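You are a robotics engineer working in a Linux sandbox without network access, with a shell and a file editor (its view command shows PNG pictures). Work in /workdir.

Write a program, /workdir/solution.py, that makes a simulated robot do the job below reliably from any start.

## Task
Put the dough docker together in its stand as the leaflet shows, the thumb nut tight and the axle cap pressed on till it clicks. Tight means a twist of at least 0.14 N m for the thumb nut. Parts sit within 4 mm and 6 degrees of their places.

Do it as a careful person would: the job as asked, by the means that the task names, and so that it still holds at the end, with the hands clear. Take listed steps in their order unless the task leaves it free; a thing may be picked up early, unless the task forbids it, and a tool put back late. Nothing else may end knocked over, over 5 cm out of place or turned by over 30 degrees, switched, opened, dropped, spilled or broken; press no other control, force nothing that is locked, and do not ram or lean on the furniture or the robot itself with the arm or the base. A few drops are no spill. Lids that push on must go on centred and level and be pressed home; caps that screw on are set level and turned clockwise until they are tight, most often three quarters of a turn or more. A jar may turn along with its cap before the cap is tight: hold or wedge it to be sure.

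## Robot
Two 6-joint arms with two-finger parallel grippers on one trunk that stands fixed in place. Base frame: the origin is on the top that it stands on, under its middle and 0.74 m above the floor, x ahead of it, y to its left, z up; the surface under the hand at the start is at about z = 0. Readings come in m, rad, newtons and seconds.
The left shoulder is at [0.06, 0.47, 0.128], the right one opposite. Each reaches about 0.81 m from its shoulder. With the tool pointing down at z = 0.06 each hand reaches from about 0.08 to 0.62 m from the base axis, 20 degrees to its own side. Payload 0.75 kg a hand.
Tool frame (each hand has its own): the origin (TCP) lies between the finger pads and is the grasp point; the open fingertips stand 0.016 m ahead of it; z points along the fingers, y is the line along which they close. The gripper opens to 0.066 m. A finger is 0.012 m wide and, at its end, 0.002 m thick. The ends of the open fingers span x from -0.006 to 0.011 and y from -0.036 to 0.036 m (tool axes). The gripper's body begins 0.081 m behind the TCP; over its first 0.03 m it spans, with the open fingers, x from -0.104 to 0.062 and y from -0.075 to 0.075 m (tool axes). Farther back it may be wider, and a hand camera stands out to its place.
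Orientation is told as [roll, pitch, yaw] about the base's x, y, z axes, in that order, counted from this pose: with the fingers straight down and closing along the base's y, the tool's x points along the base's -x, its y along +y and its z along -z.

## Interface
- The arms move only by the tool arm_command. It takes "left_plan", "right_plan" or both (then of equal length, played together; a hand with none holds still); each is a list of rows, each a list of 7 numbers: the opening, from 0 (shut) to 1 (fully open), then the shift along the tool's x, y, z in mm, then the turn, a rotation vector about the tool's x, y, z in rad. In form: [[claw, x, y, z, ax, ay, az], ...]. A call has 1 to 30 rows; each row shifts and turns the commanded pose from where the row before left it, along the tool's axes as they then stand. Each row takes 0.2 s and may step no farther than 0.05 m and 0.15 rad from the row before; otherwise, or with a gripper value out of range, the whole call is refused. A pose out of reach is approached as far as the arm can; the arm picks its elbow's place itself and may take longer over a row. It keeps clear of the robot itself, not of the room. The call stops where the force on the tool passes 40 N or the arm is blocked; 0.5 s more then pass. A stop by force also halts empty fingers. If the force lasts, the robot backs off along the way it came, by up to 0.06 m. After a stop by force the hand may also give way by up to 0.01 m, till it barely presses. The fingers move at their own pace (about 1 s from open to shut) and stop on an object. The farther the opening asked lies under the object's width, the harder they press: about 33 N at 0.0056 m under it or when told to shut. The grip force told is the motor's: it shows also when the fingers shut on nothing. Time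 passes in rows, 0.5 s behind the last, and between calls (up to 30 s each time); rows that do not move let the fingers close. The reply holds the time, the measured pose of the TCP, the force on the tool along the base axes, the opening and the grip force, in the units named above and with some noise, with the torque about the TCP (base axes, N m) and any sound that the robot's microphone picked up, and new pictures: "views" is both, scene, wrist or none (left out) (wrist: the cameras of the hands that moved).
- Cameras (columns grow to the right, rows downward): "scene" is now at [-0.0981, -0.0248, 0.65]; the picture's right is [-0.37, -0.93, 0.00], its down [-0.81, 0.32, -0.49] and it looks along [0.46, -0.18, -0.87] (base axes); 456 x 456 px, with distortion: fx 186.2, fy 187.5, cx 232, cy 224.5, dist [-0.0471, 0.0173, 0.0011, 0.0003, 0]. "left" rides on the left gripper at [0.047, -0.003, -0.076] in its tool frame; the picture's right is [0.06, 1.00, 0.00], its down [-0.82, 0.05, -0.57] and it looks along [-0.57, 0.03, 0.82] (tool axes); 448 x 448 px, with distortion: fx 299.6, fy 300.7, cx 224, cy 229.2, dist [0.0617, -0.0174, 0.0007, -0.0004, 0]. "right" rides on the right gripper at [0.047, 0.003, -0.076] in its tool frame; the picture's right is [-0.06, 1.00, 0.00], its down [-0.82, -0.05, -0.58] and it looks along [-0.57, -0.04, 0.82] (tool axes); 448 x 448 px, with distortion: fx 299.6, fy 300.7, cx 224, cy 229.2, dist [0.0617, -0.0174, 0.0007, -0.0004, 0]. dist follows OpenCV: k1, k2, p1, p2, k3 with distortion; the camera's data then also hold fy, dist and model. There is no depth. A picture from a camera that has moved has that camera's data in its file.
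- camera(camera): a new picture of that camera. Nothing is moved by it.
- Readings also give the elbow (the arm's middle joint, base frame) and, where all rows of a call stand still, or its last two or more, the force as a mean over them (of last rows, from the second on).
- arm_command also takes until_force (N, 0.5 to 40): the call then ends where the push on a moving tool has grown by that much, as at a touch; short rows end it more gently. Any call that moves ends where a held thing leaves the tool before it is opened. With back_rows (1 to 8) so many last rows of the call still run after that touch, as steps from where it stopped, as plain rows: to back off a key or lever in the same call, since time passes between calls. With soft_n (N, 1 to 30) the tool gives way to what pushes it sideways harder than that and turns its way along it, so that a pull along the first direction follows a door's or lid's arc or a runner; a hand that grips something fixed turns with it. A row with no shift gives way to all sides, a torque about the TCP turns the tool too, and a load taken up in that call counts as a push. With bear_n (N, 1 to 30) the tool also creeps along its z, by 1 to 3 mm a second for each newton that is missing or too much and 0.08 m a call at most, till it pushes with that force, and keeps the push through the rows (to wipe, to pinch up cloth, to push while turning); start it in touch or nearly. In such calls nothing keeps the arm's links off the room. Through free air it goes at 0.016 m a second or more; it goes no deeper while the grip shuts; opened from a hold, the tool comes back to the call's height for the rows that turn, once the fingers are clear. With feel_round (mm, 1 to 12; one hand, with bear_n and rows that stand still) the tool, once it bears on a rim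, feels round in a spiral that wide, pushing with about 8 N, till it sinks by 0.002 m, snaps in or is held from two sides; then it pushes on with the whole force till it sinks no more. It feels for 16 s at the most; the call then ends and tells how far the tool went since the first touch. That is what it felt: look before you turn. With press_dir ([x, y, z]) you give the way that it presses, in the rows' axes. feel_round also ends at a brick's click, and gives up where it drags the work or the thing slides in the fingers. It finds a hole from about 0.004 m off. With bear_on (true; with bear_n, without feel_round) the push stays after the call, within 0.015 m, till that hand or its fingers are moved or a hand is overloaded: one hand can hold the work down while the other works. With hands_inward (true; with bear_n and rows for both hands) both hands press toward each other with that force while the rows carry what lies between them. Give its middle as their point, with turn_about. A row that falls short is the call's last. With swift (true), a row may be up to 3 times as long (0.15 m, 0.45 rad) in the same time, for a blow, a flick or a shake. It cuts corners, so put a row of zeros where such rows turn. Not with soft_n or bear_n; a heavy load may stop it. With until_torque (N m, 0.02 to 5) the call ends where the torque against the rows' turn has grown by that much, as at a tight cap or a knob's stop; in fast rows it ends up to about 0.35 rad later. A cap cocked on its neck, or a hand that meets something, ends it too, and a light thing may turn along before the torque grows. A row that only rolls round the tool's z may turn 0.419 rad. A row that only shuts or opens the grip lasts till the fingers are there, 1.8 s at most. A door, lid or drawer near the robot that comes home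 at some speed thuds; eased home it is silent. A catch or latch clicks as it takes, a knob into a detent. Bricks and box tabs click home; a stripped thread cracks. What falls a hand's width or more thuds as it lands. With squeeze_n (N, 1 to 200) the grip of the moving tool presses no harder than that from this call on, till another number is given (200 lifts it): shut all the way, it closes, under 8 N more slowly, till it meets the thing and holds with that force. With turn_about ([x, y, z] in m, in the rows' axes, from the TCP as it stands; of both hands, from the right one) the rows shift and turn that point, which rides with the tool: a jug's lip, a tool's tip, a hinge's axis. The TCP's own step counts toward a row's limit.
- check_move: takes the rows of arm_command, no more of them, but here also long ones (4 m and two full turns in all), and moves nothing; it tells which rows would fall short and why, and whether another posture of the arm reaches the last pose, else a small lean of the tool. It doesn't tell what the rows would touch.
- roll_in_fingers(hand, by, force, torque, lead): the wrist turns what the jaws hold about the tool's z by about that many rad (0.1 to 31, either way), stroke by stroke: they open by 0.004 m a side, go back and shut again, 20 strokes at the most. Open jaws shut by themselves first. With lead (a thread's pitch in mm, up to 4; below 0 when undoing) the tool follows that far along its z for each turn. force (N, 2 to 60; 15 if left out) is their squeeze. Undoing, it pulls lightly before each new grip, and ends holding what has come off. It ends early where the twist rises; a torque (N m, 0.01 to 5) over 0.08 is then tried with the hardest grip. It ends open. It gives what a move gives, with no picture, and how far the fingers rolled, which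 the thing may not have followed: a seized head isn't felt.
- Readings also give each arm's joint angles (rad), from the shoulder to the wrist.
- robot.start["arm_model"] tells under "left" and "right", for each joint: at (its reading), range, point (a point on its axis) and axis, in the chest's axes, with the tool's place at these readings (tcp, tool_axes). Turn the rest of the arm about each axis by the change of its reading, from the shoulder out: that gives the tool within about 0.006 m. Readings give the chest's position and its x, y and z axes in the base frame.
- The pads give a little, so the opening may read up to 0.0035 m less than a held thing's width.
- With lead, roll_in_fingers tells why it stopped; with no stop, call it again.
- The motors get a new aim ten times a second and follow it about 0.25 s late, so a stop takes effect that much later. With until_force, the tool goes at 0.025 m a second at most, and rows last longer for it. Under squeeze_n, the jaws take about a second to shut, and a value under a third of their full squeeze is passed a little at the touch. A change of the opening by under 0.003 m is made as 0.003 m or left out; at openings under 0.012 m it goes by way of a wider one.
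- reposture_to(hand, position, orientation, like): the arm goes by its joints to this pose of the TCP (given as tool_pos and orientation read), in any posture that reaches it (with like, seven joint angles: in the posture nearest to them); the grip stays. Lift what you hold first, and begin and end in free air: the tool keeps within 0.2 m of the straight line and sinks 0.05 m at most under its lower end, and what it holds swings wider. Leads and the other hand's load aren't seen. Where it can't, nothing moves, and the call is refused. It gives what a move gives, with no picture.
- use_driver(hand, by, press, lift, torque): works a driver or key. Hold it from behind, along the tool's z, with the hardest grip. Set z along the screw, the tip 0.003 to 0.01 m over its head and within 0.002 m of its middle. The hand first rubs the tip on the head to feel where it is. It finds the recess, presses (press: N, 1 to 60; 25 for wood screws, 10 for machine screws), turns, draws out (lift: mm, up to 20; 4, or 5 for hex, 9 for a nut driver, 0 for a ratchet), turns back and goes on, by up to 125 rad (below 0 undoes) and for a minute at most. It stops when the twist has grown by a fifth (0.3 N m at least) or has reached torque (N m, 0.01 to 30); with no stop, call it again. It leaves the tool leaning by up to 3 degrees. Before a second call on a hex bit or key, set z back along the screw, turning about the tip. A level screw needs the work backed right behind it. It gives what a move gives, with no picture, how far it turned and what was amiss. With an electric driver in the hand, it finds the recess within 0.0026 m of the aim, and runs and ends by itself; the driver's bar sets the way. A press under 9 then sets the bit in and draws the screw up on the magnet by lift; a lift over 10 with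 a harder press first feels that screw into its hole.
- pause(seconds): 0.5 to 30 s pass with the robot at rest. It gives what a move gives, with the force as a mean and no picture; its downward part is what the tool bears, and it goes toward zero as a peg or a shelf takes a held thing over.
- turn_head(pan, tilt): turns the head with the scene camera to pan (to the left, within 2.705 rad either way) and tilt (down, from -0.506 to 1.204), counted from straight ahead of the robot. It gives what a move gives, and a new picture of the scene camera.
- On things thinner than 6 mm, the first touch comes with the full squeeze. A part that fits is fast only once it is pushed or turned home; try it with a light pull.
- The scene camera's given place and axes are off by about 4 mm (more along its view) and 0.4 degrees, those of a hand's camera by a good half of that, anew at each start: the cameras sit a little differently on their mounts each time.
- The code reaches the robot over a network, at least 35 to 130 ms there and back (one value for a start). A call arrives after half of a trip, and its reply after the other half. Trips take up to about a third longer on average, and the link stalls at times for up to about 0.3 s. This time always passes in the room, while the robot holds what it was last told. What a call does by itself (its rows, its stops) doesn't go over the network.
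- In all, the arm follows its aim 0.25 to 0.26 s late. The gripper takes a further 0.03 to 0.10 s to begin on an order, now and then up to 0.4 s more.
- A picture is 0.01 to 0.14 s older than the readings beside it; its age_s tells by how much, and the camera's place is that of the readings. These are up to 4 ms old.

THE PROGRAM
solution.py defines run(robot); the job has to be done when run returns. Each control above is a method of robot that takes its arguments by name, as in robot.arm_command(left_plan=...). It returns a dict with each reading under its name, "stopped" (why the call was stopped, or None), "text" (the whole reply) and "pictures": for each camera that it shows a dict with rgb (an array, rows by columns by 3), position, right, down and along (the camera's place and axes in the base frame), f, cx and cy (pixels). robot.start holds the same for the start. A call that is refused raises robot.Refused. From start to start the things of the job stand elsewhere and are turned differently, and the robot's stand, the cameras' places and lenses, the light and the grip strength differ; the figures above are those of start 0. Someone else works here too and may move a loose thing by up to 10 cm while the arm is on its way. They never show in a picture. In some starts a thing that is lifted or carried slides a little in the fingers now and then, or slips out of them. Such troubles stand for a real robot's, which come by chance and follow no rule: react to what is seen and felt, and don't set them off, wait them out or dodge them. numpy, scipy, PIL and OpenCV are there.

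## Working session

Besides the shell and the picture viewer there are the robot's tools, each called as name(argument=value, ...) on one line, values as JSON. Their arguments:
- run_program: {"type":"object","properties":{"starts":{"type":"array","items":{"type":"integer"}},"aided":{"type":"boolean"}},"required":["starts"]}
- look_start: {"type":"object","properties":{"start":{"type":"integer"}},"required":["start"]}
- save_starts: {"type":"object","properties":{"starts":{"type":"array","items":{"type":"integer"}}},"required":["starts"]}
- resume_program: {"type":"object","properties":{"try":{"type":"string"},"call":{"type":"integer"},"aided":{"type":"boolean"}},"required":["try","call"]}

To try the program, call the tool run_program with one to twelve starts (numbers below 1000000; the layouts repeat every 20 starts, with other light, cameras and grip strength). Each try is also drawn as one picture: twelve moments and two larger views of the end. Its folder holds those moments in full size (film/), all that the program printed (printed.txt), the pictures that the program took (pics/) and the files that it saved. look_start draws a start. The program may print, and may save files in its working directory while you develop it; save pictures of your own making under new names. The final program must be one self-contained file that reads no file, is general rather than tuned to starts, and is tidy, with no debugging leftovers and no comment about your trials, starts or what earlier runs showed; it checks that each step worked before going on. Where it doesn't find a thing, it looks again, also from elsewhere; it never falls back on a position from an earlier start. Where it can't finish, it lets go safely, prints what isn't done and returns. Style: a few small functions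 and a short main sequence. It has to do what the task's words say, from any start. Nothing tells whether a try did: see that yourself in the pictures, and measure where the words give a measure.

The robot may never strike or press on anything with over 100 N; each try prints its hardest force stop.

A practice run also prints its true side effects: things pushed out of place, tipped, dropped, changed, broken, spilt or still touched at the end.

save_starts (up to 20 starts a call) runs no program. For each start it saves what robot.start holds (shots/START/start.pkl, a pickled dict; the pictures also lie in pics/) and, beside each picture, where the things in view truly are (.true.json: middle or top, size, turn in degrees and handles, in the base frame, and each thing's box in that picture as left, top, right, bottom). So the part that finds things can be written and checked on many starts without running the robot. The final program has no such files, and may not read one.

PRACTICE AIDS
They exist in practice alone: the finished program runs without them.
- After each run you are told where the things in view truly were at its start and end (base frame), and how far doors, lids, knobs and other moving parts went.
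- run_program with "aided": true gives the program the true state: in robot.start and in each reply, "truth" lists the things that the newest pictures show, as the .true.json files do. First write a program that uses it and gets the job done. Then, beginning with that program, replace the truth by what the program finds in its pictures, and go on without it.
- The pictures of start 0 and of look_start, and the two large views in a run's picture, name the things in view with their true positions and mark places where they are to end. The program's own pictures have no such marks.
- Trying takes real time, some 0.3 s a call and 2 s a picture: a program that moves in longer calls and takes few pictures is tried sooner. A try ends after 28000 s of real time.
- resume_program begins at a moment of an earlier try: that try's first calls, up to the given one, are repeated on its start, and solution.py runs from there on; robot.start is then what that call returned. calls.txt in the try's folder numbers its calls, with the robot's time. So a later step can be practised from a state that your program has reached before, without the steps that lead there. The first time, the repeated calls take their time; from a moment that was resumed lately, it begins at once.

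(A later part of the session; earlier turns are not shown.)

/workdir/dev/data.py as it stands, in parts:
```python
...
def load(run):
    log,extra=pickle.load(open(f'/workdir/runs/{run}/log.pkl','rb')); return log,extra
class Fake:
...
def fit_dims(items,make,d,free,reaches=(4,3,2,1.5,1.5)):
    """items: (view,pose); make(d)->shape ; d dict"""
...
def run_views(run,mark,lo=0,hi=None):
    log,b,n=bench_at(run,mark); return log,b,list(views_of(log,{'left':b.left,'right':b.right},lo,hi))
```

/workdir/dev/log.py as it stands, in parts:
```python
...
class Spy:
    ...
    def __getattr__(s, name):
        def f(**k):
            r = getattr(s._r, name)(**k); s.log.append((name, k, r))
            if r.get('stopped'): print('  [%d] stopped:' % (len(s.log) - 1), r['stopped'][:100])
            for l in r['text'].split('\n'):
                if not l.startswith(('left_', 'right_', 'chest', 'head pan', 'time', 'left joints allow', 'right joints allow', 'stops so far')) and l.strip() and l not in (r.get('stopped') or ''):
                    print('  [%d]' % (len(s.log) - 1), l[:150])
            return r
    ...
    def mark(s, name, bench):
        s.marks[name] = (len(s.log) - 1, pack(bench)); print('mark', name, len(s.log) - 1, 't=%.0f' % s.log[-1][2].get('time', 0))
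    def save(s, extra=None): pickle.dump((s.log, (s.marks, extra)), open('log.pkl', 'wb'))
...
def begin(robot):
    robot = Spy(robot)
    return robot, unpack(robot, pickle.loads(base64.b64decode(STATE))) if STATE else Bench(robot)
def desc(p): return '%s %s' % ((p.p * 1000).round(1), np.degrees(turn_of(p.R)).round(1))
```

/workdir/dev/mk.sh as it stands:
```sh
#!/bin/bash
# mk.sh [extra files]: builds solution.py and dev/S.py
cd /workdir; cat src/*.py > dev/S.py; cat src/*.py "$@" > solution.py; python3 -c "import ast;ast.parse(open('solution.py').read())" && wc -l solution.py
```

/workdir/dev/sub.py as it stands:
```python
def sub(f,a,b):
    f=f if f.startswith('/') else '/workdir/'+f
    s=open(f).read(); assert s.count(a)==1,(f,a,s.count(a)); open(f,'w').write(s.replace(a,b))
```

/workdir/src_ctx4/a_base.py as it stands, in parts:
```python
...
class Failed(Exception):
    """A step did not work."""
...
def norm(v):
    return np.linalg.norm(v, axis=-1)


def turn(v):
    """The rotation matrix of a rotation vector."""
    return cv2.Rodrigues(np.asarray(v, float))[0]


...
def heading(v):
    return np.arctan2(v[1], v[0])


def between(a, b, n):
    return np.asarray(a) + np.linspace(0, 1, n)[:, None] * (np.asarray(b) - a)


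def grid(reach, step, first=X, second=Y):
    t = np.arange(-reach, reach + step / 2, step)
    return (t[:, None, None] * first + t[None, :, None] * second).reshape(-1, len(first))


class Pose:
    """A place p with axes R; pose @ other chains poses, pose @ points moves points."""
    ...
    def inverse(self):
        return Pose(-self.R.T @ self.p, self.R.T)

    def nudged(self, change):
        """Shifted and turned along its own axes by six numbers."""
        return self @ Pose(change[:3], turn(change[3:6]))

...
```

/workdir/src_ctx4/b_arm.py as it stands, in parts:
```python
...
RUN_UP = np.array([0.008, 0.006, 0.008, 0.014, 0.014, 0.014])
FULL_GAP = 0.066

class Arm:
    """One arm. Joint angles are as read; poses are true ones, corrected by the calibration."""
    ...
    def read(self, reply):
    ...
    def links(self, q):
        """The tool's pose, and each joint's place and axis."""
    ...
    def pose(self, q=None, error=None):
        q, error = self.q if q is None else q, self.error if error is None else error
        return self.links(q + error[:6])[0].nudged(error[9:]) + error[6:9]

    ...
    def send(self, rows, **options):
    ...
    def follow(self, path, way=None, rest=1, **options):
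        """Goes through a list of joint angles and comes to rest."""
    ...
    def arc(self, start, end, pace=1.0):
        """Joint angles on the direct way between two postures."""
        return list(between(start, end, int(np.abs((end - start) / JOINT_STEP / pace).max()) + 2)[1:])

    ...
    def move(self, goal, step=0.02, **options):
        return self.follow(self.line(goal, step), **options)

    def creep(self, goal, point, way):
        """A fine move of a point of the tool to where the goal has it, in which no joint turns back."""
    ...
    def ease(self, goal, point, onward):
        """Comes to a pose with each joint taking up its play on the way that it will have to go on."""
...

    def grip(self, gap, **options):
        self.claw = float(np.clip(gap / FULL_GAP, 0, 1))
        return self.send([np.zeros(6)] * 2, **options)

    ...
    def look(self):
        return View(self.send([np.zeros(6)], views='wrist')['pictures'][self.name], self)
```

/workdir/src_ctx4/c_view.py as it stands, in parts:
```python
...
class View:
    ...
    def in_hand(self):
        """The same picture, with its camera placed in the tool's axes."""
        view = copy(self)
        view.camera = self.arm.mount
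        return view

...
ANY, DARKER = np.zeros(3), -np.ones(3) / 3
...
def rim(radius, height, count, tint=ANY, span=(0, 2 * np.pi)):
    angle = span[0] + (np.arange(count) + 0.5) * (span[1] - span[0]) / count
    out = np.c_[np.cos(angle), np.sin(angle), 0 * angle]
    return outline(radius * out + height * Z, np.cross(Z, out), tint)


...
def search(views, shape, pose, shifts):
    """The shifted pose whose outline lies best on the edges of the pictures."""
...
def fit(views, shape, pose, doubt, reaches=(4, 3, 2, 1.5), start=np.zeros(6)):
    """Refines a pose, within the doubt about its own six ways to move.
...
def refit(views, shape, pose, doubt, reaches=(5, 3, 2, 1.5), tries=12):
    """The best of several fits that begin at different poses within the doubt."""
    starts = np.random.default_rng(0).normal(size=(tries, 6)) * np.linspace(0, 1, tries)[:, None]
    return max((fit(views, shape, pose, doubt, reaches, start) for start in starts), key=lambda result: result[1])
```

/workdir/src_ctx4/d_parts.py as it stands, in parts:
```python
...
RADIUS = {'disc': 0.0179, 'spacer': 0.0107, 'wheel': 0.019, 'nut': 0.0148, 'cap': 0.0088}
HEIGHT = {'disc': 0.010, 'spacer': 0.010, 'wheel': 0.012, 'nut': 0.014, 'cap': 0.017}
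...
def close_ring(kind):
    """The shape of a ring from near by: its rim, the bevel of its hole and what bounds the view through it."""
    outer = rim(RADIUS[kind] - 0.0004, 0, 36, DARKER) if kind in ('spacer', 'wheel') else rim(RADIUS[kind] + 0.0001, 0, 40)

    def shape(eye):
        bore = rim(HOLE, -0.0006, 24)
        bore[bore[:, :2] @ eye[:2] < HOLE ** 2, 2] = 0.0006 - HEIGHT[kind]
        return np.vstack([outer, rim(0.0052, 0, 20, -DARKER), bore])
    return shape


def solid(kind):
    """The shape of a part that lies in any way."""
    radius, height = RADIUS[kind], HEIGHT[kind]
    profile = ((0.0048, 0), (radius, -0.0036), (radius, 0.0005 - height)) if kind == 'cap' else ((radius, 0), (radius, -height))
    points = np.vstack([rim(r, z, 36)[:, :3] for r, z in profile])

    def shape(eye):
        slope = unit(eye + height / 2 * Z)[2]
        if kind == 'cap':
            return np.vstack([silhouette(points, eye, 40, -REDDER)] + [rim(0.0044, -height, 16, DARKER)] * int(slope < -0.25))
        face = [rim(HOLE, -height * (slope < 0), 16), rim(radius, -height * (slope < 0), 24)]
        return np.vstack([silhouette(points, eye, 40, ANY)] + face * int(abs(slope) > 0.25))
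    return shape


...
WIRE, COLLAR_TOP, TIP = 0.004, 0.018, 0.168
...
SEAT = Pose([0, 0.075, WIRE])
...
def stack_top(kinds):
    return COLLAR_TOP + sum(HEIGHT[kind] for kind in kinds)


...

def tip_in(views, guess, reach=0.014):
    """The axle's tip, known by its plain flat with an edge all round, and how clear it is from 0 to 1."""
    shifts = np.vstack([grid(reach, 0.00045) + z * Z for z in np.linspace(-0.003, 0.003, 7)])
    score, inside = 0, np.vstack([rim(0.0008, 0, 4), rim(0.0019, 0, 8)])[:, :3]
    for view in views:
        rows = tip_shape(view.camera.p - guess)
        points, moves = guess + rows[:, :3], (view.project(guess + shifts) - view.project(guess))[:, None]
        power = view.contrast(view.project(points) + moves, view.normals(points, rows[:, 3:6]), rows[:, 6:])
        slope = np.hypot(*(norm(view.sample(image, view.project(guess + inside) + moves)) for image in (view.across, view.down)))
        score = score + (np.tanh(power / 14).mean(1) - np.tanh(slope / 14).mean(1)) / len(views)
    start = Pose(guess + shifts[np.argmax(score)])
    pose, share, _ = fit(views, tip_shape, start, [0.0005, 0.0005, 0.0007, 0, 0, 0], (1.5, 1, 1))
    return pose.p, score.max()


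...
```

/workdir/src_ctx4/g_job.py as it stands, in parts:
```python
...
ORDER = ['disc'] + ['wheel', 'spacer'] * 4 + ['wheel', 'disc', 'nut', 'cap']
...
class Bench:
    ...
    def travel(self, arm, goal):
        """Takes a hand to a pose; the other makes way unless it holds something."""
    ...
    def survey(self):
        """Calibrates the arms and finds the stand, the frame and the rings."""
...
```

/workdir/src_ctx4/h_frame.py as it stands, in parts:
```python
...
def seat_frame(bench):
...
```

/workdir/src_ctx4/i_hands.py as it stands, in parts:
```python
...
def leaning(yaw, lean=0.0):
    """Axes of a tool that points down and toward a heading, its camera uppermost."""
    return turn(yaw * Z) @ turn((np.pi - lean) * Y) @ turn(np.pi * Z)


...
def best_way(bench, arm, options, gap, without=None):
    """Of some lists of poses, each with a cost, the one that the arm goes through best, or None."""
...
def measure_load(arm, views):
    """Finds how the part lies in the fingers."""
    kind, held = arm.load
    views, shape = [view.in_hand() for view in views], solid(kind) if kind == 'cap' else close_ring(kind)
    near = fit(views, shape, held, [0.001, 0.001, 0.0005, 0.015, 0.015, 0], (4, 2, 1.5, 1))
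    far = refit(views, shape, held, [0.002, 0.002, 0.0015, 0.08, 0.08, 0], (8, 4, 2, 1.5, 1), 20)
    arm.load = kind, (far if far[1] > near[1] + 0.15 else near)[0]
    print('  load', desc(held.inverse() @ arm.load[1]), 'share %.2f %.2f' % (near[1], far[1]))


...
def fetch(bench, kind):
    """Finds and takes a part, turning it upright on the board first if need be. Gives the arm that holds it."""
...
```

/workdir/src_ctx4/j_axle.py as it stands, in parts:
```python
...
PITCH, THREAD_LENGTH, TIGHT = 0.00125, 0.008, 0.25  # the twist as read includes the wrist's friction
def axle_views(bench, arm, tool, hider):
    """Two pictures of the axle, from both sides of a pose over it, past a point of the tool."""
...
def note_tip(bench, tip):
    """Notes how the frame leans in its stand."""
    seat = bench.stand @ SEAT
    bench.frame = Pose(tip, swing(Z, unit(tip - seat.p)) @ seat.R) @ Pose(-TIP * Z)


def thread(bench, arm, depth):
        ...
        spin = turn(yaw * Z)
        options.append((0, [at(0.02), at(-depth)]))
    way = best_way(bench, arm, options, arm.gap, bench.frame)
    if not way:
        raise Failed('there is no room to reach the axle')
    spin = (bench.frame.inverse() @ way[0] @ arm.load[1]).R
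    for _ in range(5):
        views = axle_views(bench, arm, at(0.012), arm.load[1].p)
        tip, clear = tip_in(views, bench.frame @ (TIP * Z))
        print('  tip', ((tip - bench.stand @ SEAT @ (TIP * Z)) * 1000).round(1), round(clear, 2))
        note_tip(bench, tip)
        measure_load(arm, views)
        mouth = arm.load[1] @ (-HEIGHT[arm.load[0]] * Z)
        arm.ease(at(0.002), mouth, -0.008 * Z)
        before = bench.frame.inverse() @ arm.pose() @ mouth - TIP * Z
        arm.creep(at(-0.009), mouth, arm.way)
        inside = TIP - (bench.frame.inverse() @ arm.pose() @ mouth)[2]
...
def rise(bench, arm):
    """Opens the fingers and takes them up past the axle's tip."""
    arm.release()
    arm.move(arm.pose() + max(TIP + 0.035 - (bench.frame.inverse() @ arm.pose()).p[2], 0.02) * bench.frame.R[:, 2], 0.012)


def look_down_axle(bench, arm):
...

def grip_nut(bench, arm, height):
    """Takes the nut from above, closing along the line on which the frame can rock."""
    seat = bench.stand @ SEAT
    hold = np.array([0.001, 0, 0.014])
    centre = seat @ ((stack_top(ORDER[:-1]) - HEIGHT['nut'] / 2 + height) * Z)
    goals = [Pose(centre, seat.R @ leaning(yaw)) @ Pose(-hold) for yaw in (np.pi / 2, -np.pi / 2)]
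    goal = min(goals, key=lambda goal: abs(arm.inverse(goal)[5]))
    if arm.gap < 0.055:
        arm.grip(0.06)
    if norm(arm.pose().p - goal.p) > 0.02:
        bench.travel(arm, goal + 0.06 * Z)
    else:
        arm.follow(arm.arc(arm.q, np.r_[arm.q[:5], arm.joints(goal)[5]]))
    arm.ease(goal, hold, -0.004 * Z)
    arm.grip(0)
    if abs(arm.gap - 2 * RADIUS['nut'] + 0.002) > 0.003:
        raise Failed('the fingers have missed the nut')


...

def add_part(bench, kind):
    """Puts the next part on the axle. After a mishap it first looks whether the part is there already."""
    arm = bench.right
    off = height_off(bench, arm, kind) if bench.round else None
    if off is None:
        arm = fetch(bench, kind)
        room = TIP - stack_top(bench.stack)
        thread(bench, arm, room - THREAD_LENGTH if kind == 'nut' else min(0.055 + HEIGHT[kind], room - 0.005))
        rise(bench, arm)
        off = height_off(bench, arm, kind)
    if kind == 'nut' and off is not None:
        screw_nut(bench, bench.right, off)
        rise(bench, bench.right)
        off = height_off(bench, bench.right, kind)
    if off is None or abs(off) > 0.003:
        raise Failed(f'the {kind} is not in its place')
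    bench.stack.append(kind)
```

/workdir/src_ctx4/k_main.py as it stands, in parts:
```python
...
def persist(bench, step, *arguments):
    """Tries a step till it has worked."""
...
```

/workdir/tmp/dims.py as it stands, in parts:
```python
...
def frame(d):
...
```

View /workdir/tmp/a.png

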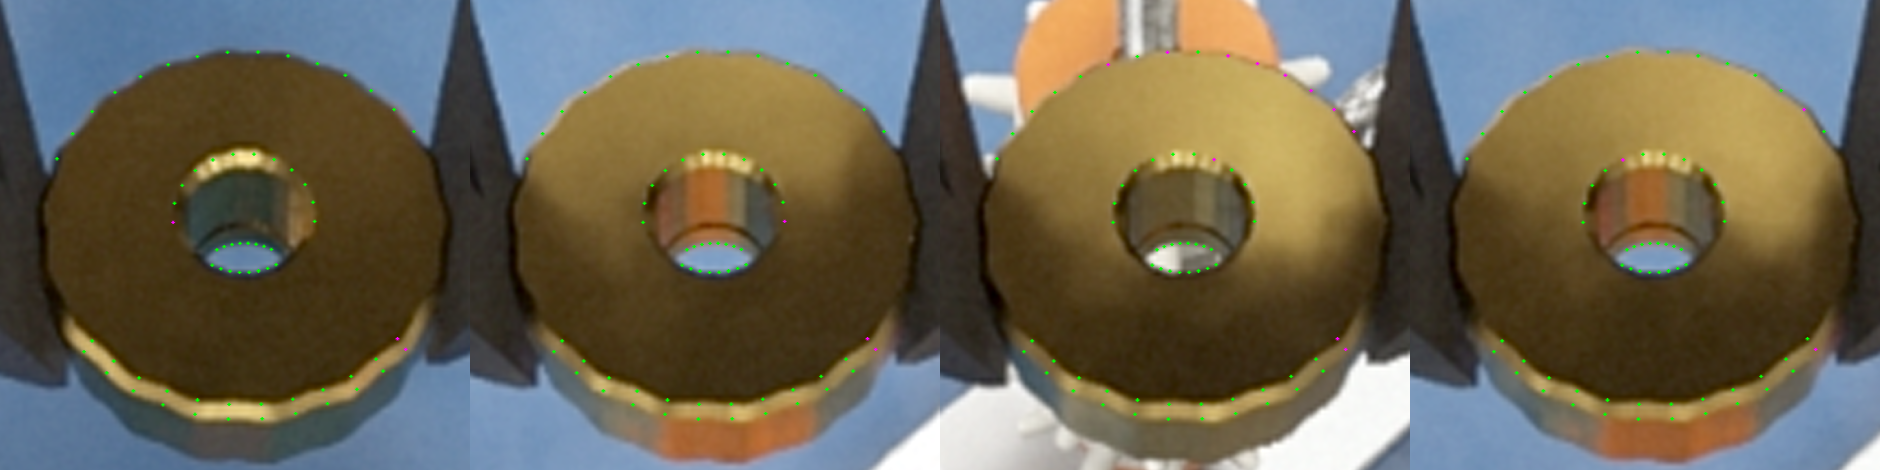

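```bash
cd /workdir
cat > tmp/a5.py <<'E'
import sys; sys.path.insert(0,'dev')
from data import *
log,b,V=run_views('022_start22','ring11',471,512)
V=[v.in_hand() for v in V if v.i>480]
def make(d):
    def shape(eye):
        a=heading(eye)
        lens=np.arccos(min(1,norm(eye[:2])/eye[2]*(0.0128)/2/d['h']))*.8
        return np.vstack([rim(d['ro'],-.0006,40),rim(d['ri'],0,16,ANY,(a-1.2,a+1.2)),rim(d['rh'],0,12,ANY,(a+1.3,a+2*np.pi-1.3)),
          rim(d['h'],-.0006,8,ANY,(a-lens,a+lens)),rim(d['h'],d['z2'],8,ANY,(a+np.pi-lens,a+np.pi+lens))])
    return shape
d=dict(ro=.0148,ri=.0141,rh=.0051,h=.0043,z2=-.0134)
p=Pose([0.0013,0,0.004],turn(np.pi*X))
for _ in range(2):
    d=fit_dims([(v,p) for v in V],make,d,['ro','ri','rh','h','z2'],(2,1.5,1))
rng=np.random.default_rng(0)
for v in V:
    held=p.nudged(rng.normal(size=6)*[.001,.0003,.001,0.01,0.01,0])
    f=fit([v],make(d),held,[.001,.001,.0005,.015,.015,0],(4,2,1.5,1)); g=refit([v],make(d),held,[0.002,0.002,0.0015,0.08,0.08,0],(8,4,2,1.5,1),20)
    print(desc(p.inverse()@held),'|',desc(p.inverse()@f[0]),round(f[1],2),'|',desc(p.inverse()@g[0]),round(g[1],2))
E
python3 tmp/a5.py
```

```text
{'ro': 14.91, 'ri': 14.06, 'rh': 5.11, 'h': 4.3, 'z2': -12.68} good 0.86
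{'ro': 14.91, 'ri': 14.06, 'rh': 5.11, 'h': 4.3, 'z2': -12.68} good 0.86
[ 0.1 -0.   0.6] [ 0.1 -0.3  0. ] | [0.3 0.  0.5] [ 0.  -0.3 -0. ] 0.97 | [0.1 0.  0.2] [-0.  -0.2 -0. ] 0.98
[ 1.3  0.3 -0.7] [-0.7 -0.4  0. ] | [ 0.7  0.7 -0.6] [-0.7 -0.4  0. ] 0.29 | [0. 0. 0.] [ 0.6 -0.   0. ] 0.98
[-2.3 -0.1 -1.2] [-0.4 -0.3  0. ] | [-1.5  0.2 -1.4] [-0.4 -0.4  0. ] 0.36 | [-0.3  0.  -0.6] [ 0.4  0.4 -0. ] 0.85
[ 0.4  0.3 -0.1] [ 0.8 -0.4  0. ] | [-0.   0.  -0.1] [ 0.7 -0.2  0. ] 0.98 | [-0.  0. -0.] [ 0.4 -0.   0. ] 1.0
[ 0.9  0.  -0.7] [-0.5 -0.3  0. ] | [-0.3  0.  -0.6] [-0.5 -0.1 -0. ] 0.89 | [-0.1  0.  -0.2] [ 0.2 -0.   0. ] 0.88
[-1.  -0.1 -0.2] [0.3 0.1 0. ] | [-0.1  0.  -0.2] [ 0.3  0.1 -0. ] 0.97 | [-0.1  0.  -0.2] [ 0.4  0.  -0. ] 0.98
[-0.7 -0.   0.8] [ 0.9 -0.7  0. ] | [-0.6  0.3  0.8] [ 0.9 -0.6  0. ] 0.29 | [ 0.2  0.1 -0.3] [-0.1 -1.5 -0. ] 0.86
```

```bash
cd /workdir; cat > tmp/ed.py <<'E'
import sys; sys.path.insert(0,'dev')
from sub import sub
sub('src/d_parts.py','''    outer = rim(RADIUS[kind] - 0.0004, 0, 36, DARKER) if kind in ('spacer', 'wheel') else rim(RADIUS[kind] + 0.0001, 0, 40)
''','''    outer = rim(RADIUS[kind] + 0.0001, 0, 40) if kind == 'disc' else rim(RADIUS[kind] - 0.0004, 0, 36, DARKER)
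''')
sub('src/d_parts.py','''def solid(kind):''','''def close_nut(eye):
    """The shape of the nut from near by, with the bevels of its rim and its hole."""
    def facing(radius, height, count, half, away=0):
        return rim(radius, height, count, ANY, heading(eye) + away + np.array([-half, half]))

    through = 0.8 * np.arccos(min(1.4 * norm(eye[:2]) / abs(eye[2]), 0.9))
    return np.vstack([rim(0.0149, -0.0006, 40), facing(0.0141, 0, 16, 1.2), facing(0.0051, 0, 12, 1.85, np.pi),
                      facing(0.0043, -0.0006, 8, through), facing(0.0043, -0.0127, 8, through, np.pi)])


def solid(kind):''')
sub('src/i_hands.py','''solid(kind) if kind == 'cap' else close_ring(kind)''','''{'cap': solid(kind), 'nut': close_nut}.get(kind) or close_ring(kind)''')
s=open('src/j_axle.py').read()
a=s.index('def grip_nut'); b=s.index('def add_part')
s=s[:a]+'''def nut_grip(bench, arm, height):
    """The tool's pose on the nut, with the fingers closing along the line on which the frame can rock."""
    grip = bench.frame @ Pose((stack_top(ORDER[:-1]) + height + 0.0075) * Z)
    return min((grip @ Pose(R=leaning(yaw)) for yaw in (np.pi / 2, -np.pi / 2)), key=lambda goal: abs(arm.inverse(goal)[5]))


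def grip_nut(arm, goal):
    for _ in range(3):
        if norm(arm.pose().p - goal.p) > 0.0018:
            arm.move(goal, 0.004)
    if arm.pose().p[2] < goal.p[2] + 0.004:
        arm.grip(0)
    if abs(arm.gap - 2 * RADIUS['nut'] + 0.0015) > 0.003:
        raise Failed('the fingers have missed the nut')


def take_nut(bench, arm, height):
    """Takes the nut where it is on the axle and sets the frame upright by it."""
    goal = nut_grip(bench, arm, height)
    arm.grip(FULL_GAP)
    bench.travel(arm, goal + 0.04 * Z)
    arm.move(goal + 0.006 * Z, 0.006)
    grip_nut(arm, goal)
    seat = bench.stand @ SEAT
    note_tip(bench, seat @ (seat.inverse() @ bench.frame @ (TIP * Z) * [0, 1, 1]))
    for _ in range(2):
        arm.move(nut_grip(bench, arm, height), 0.003)


def twist(arm):
    return -arm.pose().R[:, 2] @ arm.reply[arm.name + '_ft_torque']


def screw_nut(bench, arm, height):
    """Turns the nut down in half turns, then tight in small steps."""
    take_nut(bench, arm, height)
    snug = height < 0.001
    for _ in range(24):
        start = arm.q[5]
        print('  at', desc((bench.stand @ SEAT).inverse() @ arm.pose()), arm.gap)
        for _ in range(25 * snug):
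            arm.send([[0, 0, 0, 0, 0, 0.02], np.zeros(6)])
            print('   step q6 %.3f T %.3f' % (arm.q[5], twist(arm)), arm.gap)
            if twist(arm) > TIGHT:
                return
        step = [0, 0, 0.05 * PITCH * 1000 / (2 * np.pi), 0, 0, 0.05]
        snug = bool(arm.send([step] * int(min(2.9 - arm.q[5], np.pi) / 0.05), until_torque=0.1)['stopped'])
        height = max(height - (arm.q[5] - start) * PITCH / (2 * np.pi), 0)
        print('  stroke %.2f..%.2f' % (start, arm.q[5]), 'z %.1f' % (arm.pose().p[2] * 1000), 'T %.2f' % twist(arm), 'height %.1f' % (height * 1000), arm.gap)
        if arm.gap < 0.024:
            raise Failed('the nut has slipped from the fingers')
        goal = nut_grip(bench, arm, height)
        arm.grip(0.056)
        arm.follow(arm.arc(arm.q, np.r_[arm.q[:5], arm.inverse(goal)[5] - arm.error[5]], 2))
        grip_nut(arm, goal)
    raise Failed('the nut does not get tight')


'''+s[b:]
open('src/j_axle.py','w').write(s)
sub('src/d_parts.py','''def tip_in(views, guess, reach=0.014):
    """The axle's tip, known by its plain flat with an edge all round, and how clear it is from 0 to 1."""
    shifts = np.vstack([grid(reach, 0.00045) + z * Z for z in np.linspace(-0.003, 0.003, 7)])
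    score, inside = 0, np.vstack([rim(0.0008, 0, 4), rim(0.0019, 0, 8)])[:, :3]
''','''def tip_in(views, seat):
    """The tip of a seated frame's axle, known by its plain flat with an edge all round, and how clear it is from 0 to 1."""
    guess, shifts = seat @ (TIP * Z), np.vstack([grid(0.02, 0.00045) + z * Z for z in np.linspace(-0.003, 0.003, 7)])
    shifts = shifts[np.abs(shifts[:, 1]) < 0.006] @ seat.R.T
    score, inside = 0, np.vstack([rim(0.0008, 0, 4), rim(0.0019, 0, 8)])[:, :3]
''')
s=open('src/j_axle.py').read()
s=s.replace("tip_in(views, bench.frame @ (TIP * Z))","tip_in(views, bench.stand @ SEAT)")
open('src/j_axle.py','w').write(s)
E
python3 tmp/ed.py
cat > dev/e11.py <<'E'
def run(robot):
    robot, bench = begin(robot)
    try:
        for kind in ORDER[len(bench.stack):-1]:
            add_part(bench, kind)
            robot.mark('ring%d' % len(bench.stack), bench)
        arm = fetch(bench, 'cap')
        robot.mark('cap', bench)
    except Exception:
        print(traceback.format_exc()[-600:])
    robot.save()
    print('=' * 2000)
E
python3 dev/state.py 022_start22 ring11; dev/mk.sh dev/log.py tmp/state.py dev/e11.py
```

```text
call 470 of 792 calls.txt has 792
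1497 solution.py
```

resume_program(try="022_start22", call=470, aided=true)

```text
start 22: the program ran to its end; ended at 1317 s after 175 calls; force stops 0; side effects: dk cap is still touched; picture: runs/023_start22/film.png
truly, at the start (base frame, m): docker frame middle [0.319, -0.054, 0.024], turned -90.0 degrees; end disc middle [0.26, -0.25, 0.025], turned -90.0 degrees; pin wheel middle [0.145, 0.212, 0.026], turned -90.0 degrees; spacer middle [0.135, -0.255, 0.025], turned -90.0 degrees; pin wheel middle [0.145, 0.122, 0.026], turned -90.0 degrees; spacer middle [0.135, -0.318, 0.025], turned -90.0 degrees; pin wheel middle [0.235, 0.212, 0.026], turned -90.0 degrees; spacer middle [0.195, -0.255, 0.025], turned -90.0 degrees; pin wheel middle [0.235, 0.122, 0.026], turned -90.0 degrees; spacer middle [0.195, -0.318, 0.025], turned -90.0 degrees; pin wheel middle [0.315, 0.167, 0.026], turned -90.0 degrees; end disc middle [0.26, -0.322, 0.025], turned -90.0 degrees; thumb nut middle [0.323, -0.2, 0.019], turned 69.0 degrees; axle cap middle [0.401, -0.296, 0.021], turned -129.0 degrees; docker stand middle [0.17, -0.08, 0.064], turned -90.0 degrees; docker drying board middle [0.255, -0.05, 0.014], turned -90.0 degrees
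truly, at the end (base frame, m): docker frame middle [0.17, -0.095, 0.11], turned -91.0 degrees; end disc middle [0.172, -0.006, 0.16], turned -164.0 degrees; pin wheel middle [0.171, -0.006, 0.062], turned -68.0 degrees; pin wheel middle [0.171, -0.006, 0.105], turned -112.0 degrees; pin wheel middle [0.171, -0.006, 0.084], turned -110.0 degrees; pin wheel middle [0.171, -0.006, 0.127], turned -74.0 degrees; pin wheel middle [0.172, -0.006, 0.149], turned 178.0 degrees; thumb nut middle [0.171, -0.006, 0.174], turned 118.0 degrees; axle cap middle [0.401, -0.295, 0.073], turned -130.0 degrees; dough docker leaflet middle [0.535, -0.034, 0.133], turned -90.0 degrees; docker drying board middle [0.255, -0.05, 0.014], turned -90.0 degrees; docker stand middle [0.17, -0.08, 0.064], turned -90.0 degrees
 -0.242 T 0.049 0.0279
   step q6 -0.228 T 0.059 0.0279
   step q6 -0.209 T 0.079 0.0279
   step q6 -0.191 T 0.120 0.0277
   step q6 -0.178 T 0.159 0.0277
   step q6 -0.158 T 0.250 0.0277
   step q6 -0.140 T 0.250 0.0277
  tip [ 0.9  0.9 -0.2] 0.61
  on axle nut [0.  0.4 0.5] share 0.64 colour 1.00 under 0.73
mark ring12 162 t=1296
 pick cap right lean 0.01 seen 1.00 colour 1.00 [-0.1 -0.   0.1]
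  off [-0.3  0.7 -0.1]
  load [-0.1 -0.1  0.1] [ 0.1  0.  -0. ] share 0.96 0.91
mark cap 175 t=1317
================================================================================================================================================================================================================================================================================================================================================================================================================================================================================================================================================================================================================================================================================================================================================================================================================================================================================================================================================================================================================================================================================================================================================================================================================================================================================================================================================================================================================================================================================================================================================================================================================================================================================================================================================================================================================================================================================================================================================================================================================================================================================
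```

```bash
cd /workdir; grep -v '^===' runs/023_start22/printed.txt | cut -c1-170; ls runs/023_start22
```

```text
  tip [-6.5  1.6  0.1] 0.62
  on axle nut [-0.4 -0.1  8.1] share 0.20 colour 0.42 under 0.88
 pick nut right lean 0.01 seen 0.74 colour 0.87 [ 0.1 -0.2  0. ]
  off [-1.4 -0.6  0.2]
  load [ 0.2 -0.5  0.2] [-0.3  0.1  0. ] share 0.98 0.98
  tip [-6.7  2.1 -0.2] 0.59
  load [0.  0.1 0.1] [-0.1  0.2  0. ] share 0.95 0.97
  before [ 0.5  0.7 -0.4] inside 8.9
  tip [-10.1   0.6  -0.1] 0.28
  on axle nut [-0.5  0.3  7.8] share 0.71 colour 1.00 under 0.68
  at [ -0.1   1.1 167.5] [ 127.  -127.3    0.3] 0.0291
  stroke -0.27..2.81 z 195.0 T 0.08 height 7.1 0.0291
  at [ -0.7   0.4 168.9] [-127.3  126.7   -0.2] 0.0291
  stroke -0.28..2.81 z 197.2 T 0.08 height 6.5 0.0291
  at [ -0.1  -0.6 165.3] [ 126.7 -127.6    0.7] 0.0285
  stroke -0.27..2.82 z 194.8 T 0.04 height 5.9 0.0277
  at [  1.1   1.1 165.9] [-126.9  127.3   -0.8] 0.0277
  stroke -0.27..2.82 z 194.9 T 0.05 height 5.3 0.0277
  at [  0.3   0.6 164.6] [-127.1  127.2   -0.5] 0.0277
  stroke -0.27..2.82 z 192.8 T 0.04 height 4.7 0.0277
  at [  0.9   0.7 164.1] [-127.5  126.8   -0.3] 0.0279
  stroke -0.28..2.81 z 193.1 T 0.08 height 4.1 0.0277
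  at [  0.5   0.6 163.9] [-127.3  127.1   -0.3] 0.0281
  stroke -0.27..2.81 z 191.9 T 0.09 height 3.5 0.0279
  at [ -0.8   1.  163.5] [ 127.  -127.1    0.1] 0.0285
  stroke -0.27..2.82 z 189.8 T 0.08 height 2.8 0.0279
  at [ -0.4   2.2 162.4] [ 127.8 -126.2    0. ] 0.0283
  stroke -0.29..2.80 z 188.9 T 0.01 height 2.2 0.0277
  at [ -1.3  -0.2 160.5] [ 127.1 -126.9   -0. ] 0.0281
  stroke -0.27..2.82 z 187.0 T 0.07 height 1.6 0.0279
  at [ -0.4   1.1 160.7] [ 127.  -127.3    0.1] 0.0283
  stroke -0.27..2.82 z 186.9 T 0.08 height 1.0 0.0279
  at [  0.1  -1.  162.1] [ 127.  -127.3    0.6] 0.0279
  stroke -0.27..2.82 z 192.5 T 0.03 height 0.4 0.0279
  at [  0.6   0.2 159.4] [ 127.  -127.5    0.4] 0.0283
  [143] stopped: stopped in row 6 (right hand): the torque grew by the amount asked; the commanded pose is now the me
  stroke -0.27..-0.06 z 186.7 T -0.04 height 0.3 0.0281
  at [  0.6  -0.6 159.7] [-127.7  126.7   -0.6] 0.0283
   step q6 -0.265 T -0.011 0.0281
   step q6 -0.242 T 0.049 0.0279
   step q6 -0.228 T 0.059 0.0279
   step q6 -0.209 T 0.079 0.0279
   step q6 -0.191 T 0.120 0.0277
   step q6 -0.178 T 0.159 0.0277
   step q6 -0.158 T 0.250 0.0277
   step q6 -0.140 T 0.250 0.0277
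  tip [ 0.9  0.9 -0.2] 0.61
  on axle nut [0.  0.4 0.5] share 0.64 colour 1.00 under 0.73
mark ring12 162 t=1296
 pick cap right lean 0.01 seen 1.00 colour 1.00 [-0.1 -0.   0.1]
  off [-0.3  0.7 -0.1]
  load [-0.1 -0.1  0.1] [ 0.1  0.  -0. ] share 0.96 0.91
mark cap 175 t=1317
calls.txt
film
film.png
log.pkl
pics
printed.txt
solution.py
```

View /workdir/runs/023_start22/film.png

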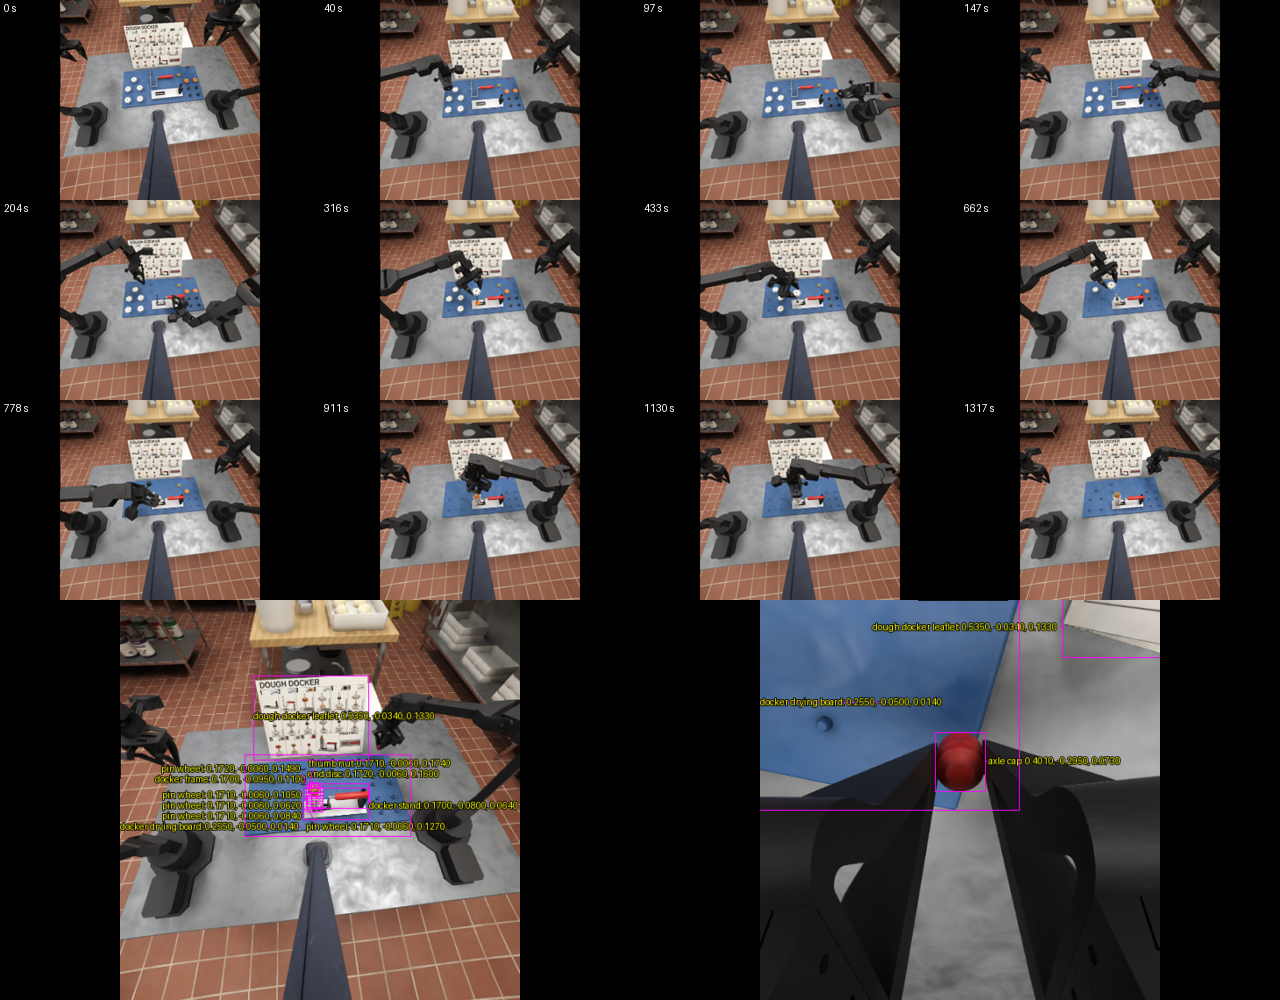

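```bash
cd /workdir
cat > tmp/a6.py <<'E'
import sys; sys.path.insert(0,'dev')
from data import *
for run in ('022_start22','018_start20','018_start24','018_start25','018_start27','018_start31'):
    log,_=load(run)
    a=Arm(Fake(log),'right'); cmd=a.told; D=[];Tq=[]; G=[]
    for nm,k,r in log[1:540]:
        if 'right_tool_pos' not in r: continue
        a.read(r); G.append(r['right_grip_force'])
        for row in k.get('right_plan',[]): cmd=cmd.nudged(np.r_[np.array(row[1:4])/1000,row[4:]])
        if r.get('stopped'): break
        if 'right_plan' in k:
            qc=a.inverse(cmd,a.q)
            if qc is None: continue
            tool,P,A=a.links(a.q); J=np.hstack([np.cross(A,tool.p-P),A])
            D.append(np.r_[qc-a.q,norm((P[3]-a.shoulder)[:2])]); Tq.append(-J@np.r_[r['right_ft_force'],r['right_ft_torque']])
    D,Tq=np.array(D),np.array(Tq)
    out=[]
    for j in range(6):
        M=np.c_[Tq[:,j],np.ones(len(D)),D[:,6]]
        c=np.linalg.lstsq(M,D[:,j],rcond=None)[0]; out.append('%.0f(%.1f)'%(1/c[0],np.std(D[:,j]-M@c)*1000))
    print(run,len(D),out,'grip',np.median([g for g in G if g>10]))
E
python3 tmp/a6.py
```

```text
022_start22 337 ['1235(4.0)', '306(15.4)', '471(6.8)', '375(4.7)', '5276(5.6)', '27(6.3)'] grip 28.0
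018_start20 236 ['-414(26.3)', '116(63.7)', '320(67.6)', '-61(75.2)', '3461(87.7)', '-9(102.9)'] grip 32.9
018_start24 109 ['4528(3.8)', '171(10.1)', '375(5.6)', '919(5.4)', '1096(6.7)', '16(4.9)'] grip 25.0
018_start25 111 ['-773(4.7)', '173(9.5)', '420(5.4)', '1006(4.8)', '6187(4.8)', '78(5.7)'] grip 33.05
018_start27 110 ['-1508(3.7)', '178(9.8)', '323(5.7)', '-676(4.9)', '3173(4.9)', '33(5.2)'] grip 32.849999999999994
018_start31 237 ['-3676(3.9)', '169(11.5)', '337(5.1)', '-957(5.0)', '2258(5.9)', '18(4.9)'] grip 22.0
```

```bash
cd /workdir; cat > tmp/a6.py <<'E'
import sys; sys.path.insert(0,'dev')
from data import *
from scipy.optimize import least_squares
log,_=load('022_start22')
a=Arm(Fake(log),'right'); cmd=Pose(); S=[]
for i,(nm,k,r) in list(enumerate(log))[1:541]:
    if 'right_tool_pos' not in r: continue
    a.read(r)
    for row in k.get('right_plan',[]): cmd=cmd.nudged(np.r_[np.array(row[1:4])/1000,row[4:]])
    tool,P,A=a.links(a.q); J=np.hstack([np.cross(A,tool.p-P),A])
    if 'right_plan' in k: S.append((i,cmd,a.q.copy(),-J@np.r_[r['right_ft_force'],r['right_ft_torque']]))
p0=Arm(Fake(log),'right').told
def lags(x): return np.array([a.inverse(p0.nudged(x)@c,q)-q for i,c,q,t in S])
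x=least_squares(lambda x:(lags(x)[:-10,[0,3,4,5]]).ravel(),np.zeros(6),loss='soft_l1',f_scale=.003).x
print(x); D=lags(x); T=np.array([s[3] for s in S])
for j in range(6):
    M=np.c_[T[:,j],np.ones(len(D))]; c=np.linalg.lstsq(M,D[:,j],rcond=None)[0]; print(j,1/c[0],c[1],np.std(D[:,j]-M@c),np.std(D[:,j]))
for s,d in list(zip(S,D))[-12:]: print(s[0],(d*1000).round(1),s[3].round(2))
E
python3 tmp/a6.py; grep -h "grip" runs/017_start1/printed.txt | head -1; python3 - <<'E'
import pickle
log,_=pickle.load(open('/workdir/runs/017_start1/log.pkl','rb')); print([r['right_grip_force'] for n,k,r in log][-5:])
E
```

```text
[ 0.0006 -0.0016 -0.0024 -0.0044 -0.0112 -0.0013]
0 1371.0434118910443 -0.0001372708908029416 0.0036123692895504325 0.003630383060949721
1 287.2578308445996 -0.012743226054045157 0.015854641327994325 0.01711219589125849
2 453.9456270070195 -0.004391363093307302 0.005628588040435222 0.008172141154449093
3 -8955.496260448917 4.970972616278367e-05 0.003939135060454565 0.003939239050786998
4 6019.7541604561075 0.0005096749202325342 0.005354299742606214 0.005362539047565133
5 30.66060145436119 0.0007740674918747982 0.005389318551304311 0.005499304080010822
529 [ 1.2 -5.7 -9.1  0.1 -1.6  8. ] [-0.72 -1.61 -4.18  0.35 -3.16  0.06]
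530 [ 1.1 -6.2 -7.9  0.1 -2.2  7.7] [-0.92 -1.86 -4.15  0.26 -2.97  0.02]
531 [ 0.7 -6.1 -8.2  0.4 -1.   7.3] [-0.09 -0.68 -2.68  0.36 -2.32  0.  ]
532 [ -2.4   2.8 -22.4  -2.3   3.4  -1.5] [ 0.31 -1.88 -4.12 -0.02 -3.5  -0.  ]
533 [ -4.9 -26.7  -7.6  -6.2   8.5  -5.2] [-0.73  1.96  4.   -0.22  2.54 -0.08]
534 [  4.3 -20.2   6.1   1.7  -0.5  -2.5] [ 0.58  3.09  4.72  0.35  2.6  -0.03]
535 [11.  -4.8 10.4  6.9 -3.  -1.4] [1.25 6.38 6.4  0.72 2.   0.06]
536 [13.8 15.9  8.6  8.4  0.2  4.9] [1.58 9.98 8.26 0.74 1.56 0.07]
537 [ 10.3  28.2  22.3   7.2 -11.1   2.5] [ 1.79 13.82 10.09  0.69  0.95  0.15]
538 [-3.2 31.6 16.1 -3.3 -4.1 -0.5] [ 0.31 11.59  7.74  0.23  0.35  0.01]
539 [-2.3 32.8 16.   1.8  2.4 12.2] [ 0.21 11.11  7.67  0.66  0.65  0.16]
540 [-12.2  33.1  14.1   0.9  -3.5  -4.2] [-1.16  9.6   4.28  0.14 -1.28 -0.07]
regrip z 190.2 q6 -2.54 F 0.5 T -0.021 nut ([0.168, -0.006, 0.181], -4.0, 1) stand ([0.17, -0.08, 0.064], -90.0, 0)
[25.9, 25.8, 25.9, 25.6, 25.6]
```

```bash
cd /workdir; python3 - <<'E'
import pickle
log,_=pickle.load(open('/workdir/runs/022_start22/log.pkl','rb'))
for n,k,r in log:
    if 'thud' in r['text'] or 'click' in r['text']:
        print([ (a,b) for a,b in r.items() if not a.startswith(('left','right','text','pic','chest'))]); print([l for l in r['text'].split('\n') if 'thud' in l or 'click' in l]); break
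E
nproc; free -g | head -2
cat > tmp/ed.py <<'E'
import sys; sys.path.insert(0,'dev')
from sub import sub
sub('src/b_arm.py','''    def grip(self, gap, **options):''','''    def press(self, point, force):
        """Bends the joints so that a point of the tool presses with a force, and lets off again. Tells if it clicked."""
        _, places, axes = self.links(self.q)
        aim = self.q + np.cross(axes, self.pose() @ point - places) @ force / STIFFNESS
        reply = self.follow(list(between(self.q, aim, 14)[1:]), rest=3, until_force=40)
        print('   press', force.round(0), reply[self.name + '_ft_force'], ((self.q - aim) * 1000).round(0))
        if not reply['stopped']:
            reached, self.q = self.q, aim
            self.follow(list(between(aim, reached, 6)[1:]))
        return 'click' in reply['text'] + self.reply['text']

    def grip(self, gap, **options):''')
sub('src/b_arm.py','''FULL_GAP = 0.066''','''STIFFNESS = np.array([45, 265, 230, 12, 37, 12])
FULL_GAP = 0.066''')
sub('dev/log.py','''            r = getattr(s._r, name)(**k); s.log.append((name, k, r))
''','''            t0 = time.time(); r = getattr(s._r, name)(**k); s.log.append((name, k, r)); r['real'] = (t0, time.time())
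''')
E
python3 tmp/ed.py
cat > dev/e12.py <<'E'
def run(robot):
    robot, bench = begin(robot)
    def tr(name):
        for t in arm.reply.get('truth', []):
            if name in t['name']: return t['centre'], t['tilt']
    def say(s):
        m = bench.frame.inverse() @ arm.pose() @ mouth - TIP * Z
        arm.look()
        print(s, (m * 1000).round(1), 'axis', (bench.frame.inverse() @ arm.pose() @ held).R[:, 2].round(3), 'cap', tr('cap'), 'frame', tr('frame'), arm.gap)
    try:
        s = bench.survey()
        print('survey', s.spread, len(bench.loose), desc(bench.stand), desc(bench.frame))
        for kind in ('nut', 'cap'): bench.search(kind)
        seat_frame(bench)
        robot.mark('frame', bench)
        def get(bench):
            return fetch(bench, 'cap')
        arm = persist(bench, get)
        robot.mark('cap', bench)
        def at(height):
            kind, held = arm.load
            return bench.frame @ Pose((TIP + HEIGHT[kind] + height) * Z, spin) @ held.inverse()
        options = []
        for yaw in np.arange(10) * np.pi / 5:
            spin = turn(yaw * Z)
            options.append((0, [at(0.02), at(-0.011)]))
        way = best_way(bench, arm, options, arm.gap, bench.frame)
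        spin = (bench.frame.inverse() @ way[0] @ arm.load[1]).R
        views = axle_views(bench, arm, at(0.012), arm.load[1].p)
        tip, clear = tip_in(views, bench.stand @ SEAT)
        print('  tip', ((tip - bench.stand @ SEAT @ (TIP * Z)) * 1000).round(1), round(clear, 2))
        note_tip(bench, tip)
        measure_load(arm, views)
        held = arm.load[1]; mouth = held @ (-HEIGHT['cap'] * Z)
        arm.ease(at(0.002), mouth, -0.008 * Z); say('before')
        arm.creep(at(-0.009), mouth, arm.way); say('crept')
        for f in (6, 12, 18, 24, 30):
            click = arm.press(mouth, -f * bench.frame.R[:, 2]); say('pressed %d %s' % (f, click))
            if click: break
        rise(bench, arm); say('risen')
        look_down_axle(bench, arm); say('looked')
        robot.mark('on', bench)
        arm.grip(0)
        point = np.array([0.0034, 0, 0.017])
        def on(h):
            return best_way(bench, arm, [(0, [Pose(bench.frame @ ((TIP + h) * Z), leaning(yaw)) @ Pose(-point)]) for yaw in np.arange(20) * np.pi / 10], 0, bench.frame)[0]
        goal = on(0.02)
        bench.travel(arm, goal + 0.02 * Z)
        arm.ease(goal, point, -0.008 * Z); mouth = point; say('over')
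        arm.creep(goal + -0.016 * Z, point, arm.way); say('crept')
        for f in (12, 24, 32):
            click = arm.press(point, -f * bench.frame.R[:, 2]); say('tips %d %s' % (f, click))
        arm.move(arm.pose() + 0.04 * Z, 0.01)
        look_down_axle(bench, arm); say('looked')
    except Exception:
        print(traceback.format_exc()[-600:])
    robot.save()
    print('=' * 2000)
E
dev/mk.sh dev/log.py dev/e12.py
```

```text
[('stopped', None), ('time', 268.0), ('head pan, tilt', [-0.101, 1.1]), ('heard', 'thud'), ('truth', [{'name': 'docker frame', 'centre': [0.169, -0.094, 0.11], 'size': [0.194, 0.024, 0.172], 'yaw': -90.0, 'tilt': 1, 'foot_top_z': [0.024, 0.196]}, {'name': 'end disc', 'centre': [0.26, -0.25, 0.025], 'size': [0.036, 0.034, 0.01], 'yaw': -90.0, 'tilt': 0, 'foot_top_z': [0.02, 0.03]}, {'name': 'pin wheel', 'centre': [0.145, 0.212, 0.026], 'size': [0.057, 0.055, 0.012], 'yaw': -90.0, 'tilt': 0, 'foot_top_z': [0.02, 0.032]}, {'name': 'spacer', 'centre': [0.135, -0.255, 0.025], 'size': [0.022, 0.021, 0.01], 'yaw': -90.0, 'tilt': 0, 'foot_top_z': [0.02, 0.03]}, {'name': 'pin wheel', 'centre': [0.145, 0.122, 0.026], 'size': [0.057, 0.055, 0.012], 'yaw': -90.0, 'tilt': 0, 'foot_top_z': [0.02, 0.032]}, {'name': 'spacer', 'centre': [0.135, -0.318, 0.025], 'size': [0.022, 0.021, 0.01], 'yaw': -90.0, 'tilt': 0, 'foot_top_z': [0.02, 0.03]}, {'name': 'pin wheel', 'centre': [0.235, 0.212, 0.026], 'size': [0.057, 0.055, 0.012], 'yaw': -90.0, 'tilt': 0, 'foot_top_z': [0.02, 0.032]}, {'name': 'spacer', 'centre': [0.195, -0.255, 0.025], 'size': [0.022, 0.021, 0.01], 'yaw': -90.0, 'tilt': 0, 'foot_top_z': [0.02, 0.03]}, {'name': 'pin wheel', 'centre': [0.235, 0.122, 0.026], 'size': [0.057, 0.055, 0.012], 'yaw': -90.0, 'tilt': 0, 'foot_top_z': [0.02, 0.032]},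 {'name': 'spacer', 'centre': [0.195, -0.318, 0.025], 'size': [0.022, 0.021, 0.01], 'yaw': -90.0, 'tilt': 0, 'foot_top_z': [0.02, 0.03]}, {'name': 'pin wheel', 'centre': [0.315, 0.167, 0.026], 'size': [0.057, 0.055, 0.012], 'yaw': -90.0, 'tilt': 0, 'foot_top_z': [0.02, 0.032]}, {'name': 'end disc', 'centre': [0.169, -0.005, 0.051], 'size': [0.036, 0.034, 0.01], 'yaw': -126.0, 'tilt': 1, 'foot_top_z': [0.046, 0.056]}, {'name': 'thumb nut', 'centre': [0.323, -0.2, 0.019], 'size': [0.03, 0.029, 0.014], 'yaw': 69.0, 'tilt': 0, 'foot_top_z': [0.012, 0.026]}, {'name': 'axle cap', 'centre': [0.401, -0.296, 0.021], 'size': [0.018, 0.018, 0.017], 'yaw': -129.0, 'tilt': 0, 'foot_top_z': [0.012, 0.029]}, {'name': 'docker stand', 'centre': [0.17, -0.08, 0.064], 'size': [0.236, 0.072, 0.104], 'yaw': -90.0, 'tilt': 0, 'foot_top_z': [0.012, 0.116]}, {'name': 'docker drying board', 'centre': [0.255, -0.05, 0.014], 'size': [0.62, 0.32, 0.027], 'yaw': -90.0, 'tilt': 0, 'foot_top_z': [0.0, 0.027]}])]
['heard: thud']
2
               total        used        free      shared  buff/cache   available
Mem:               3           0           3           0           0           3
1554 solution.py
```

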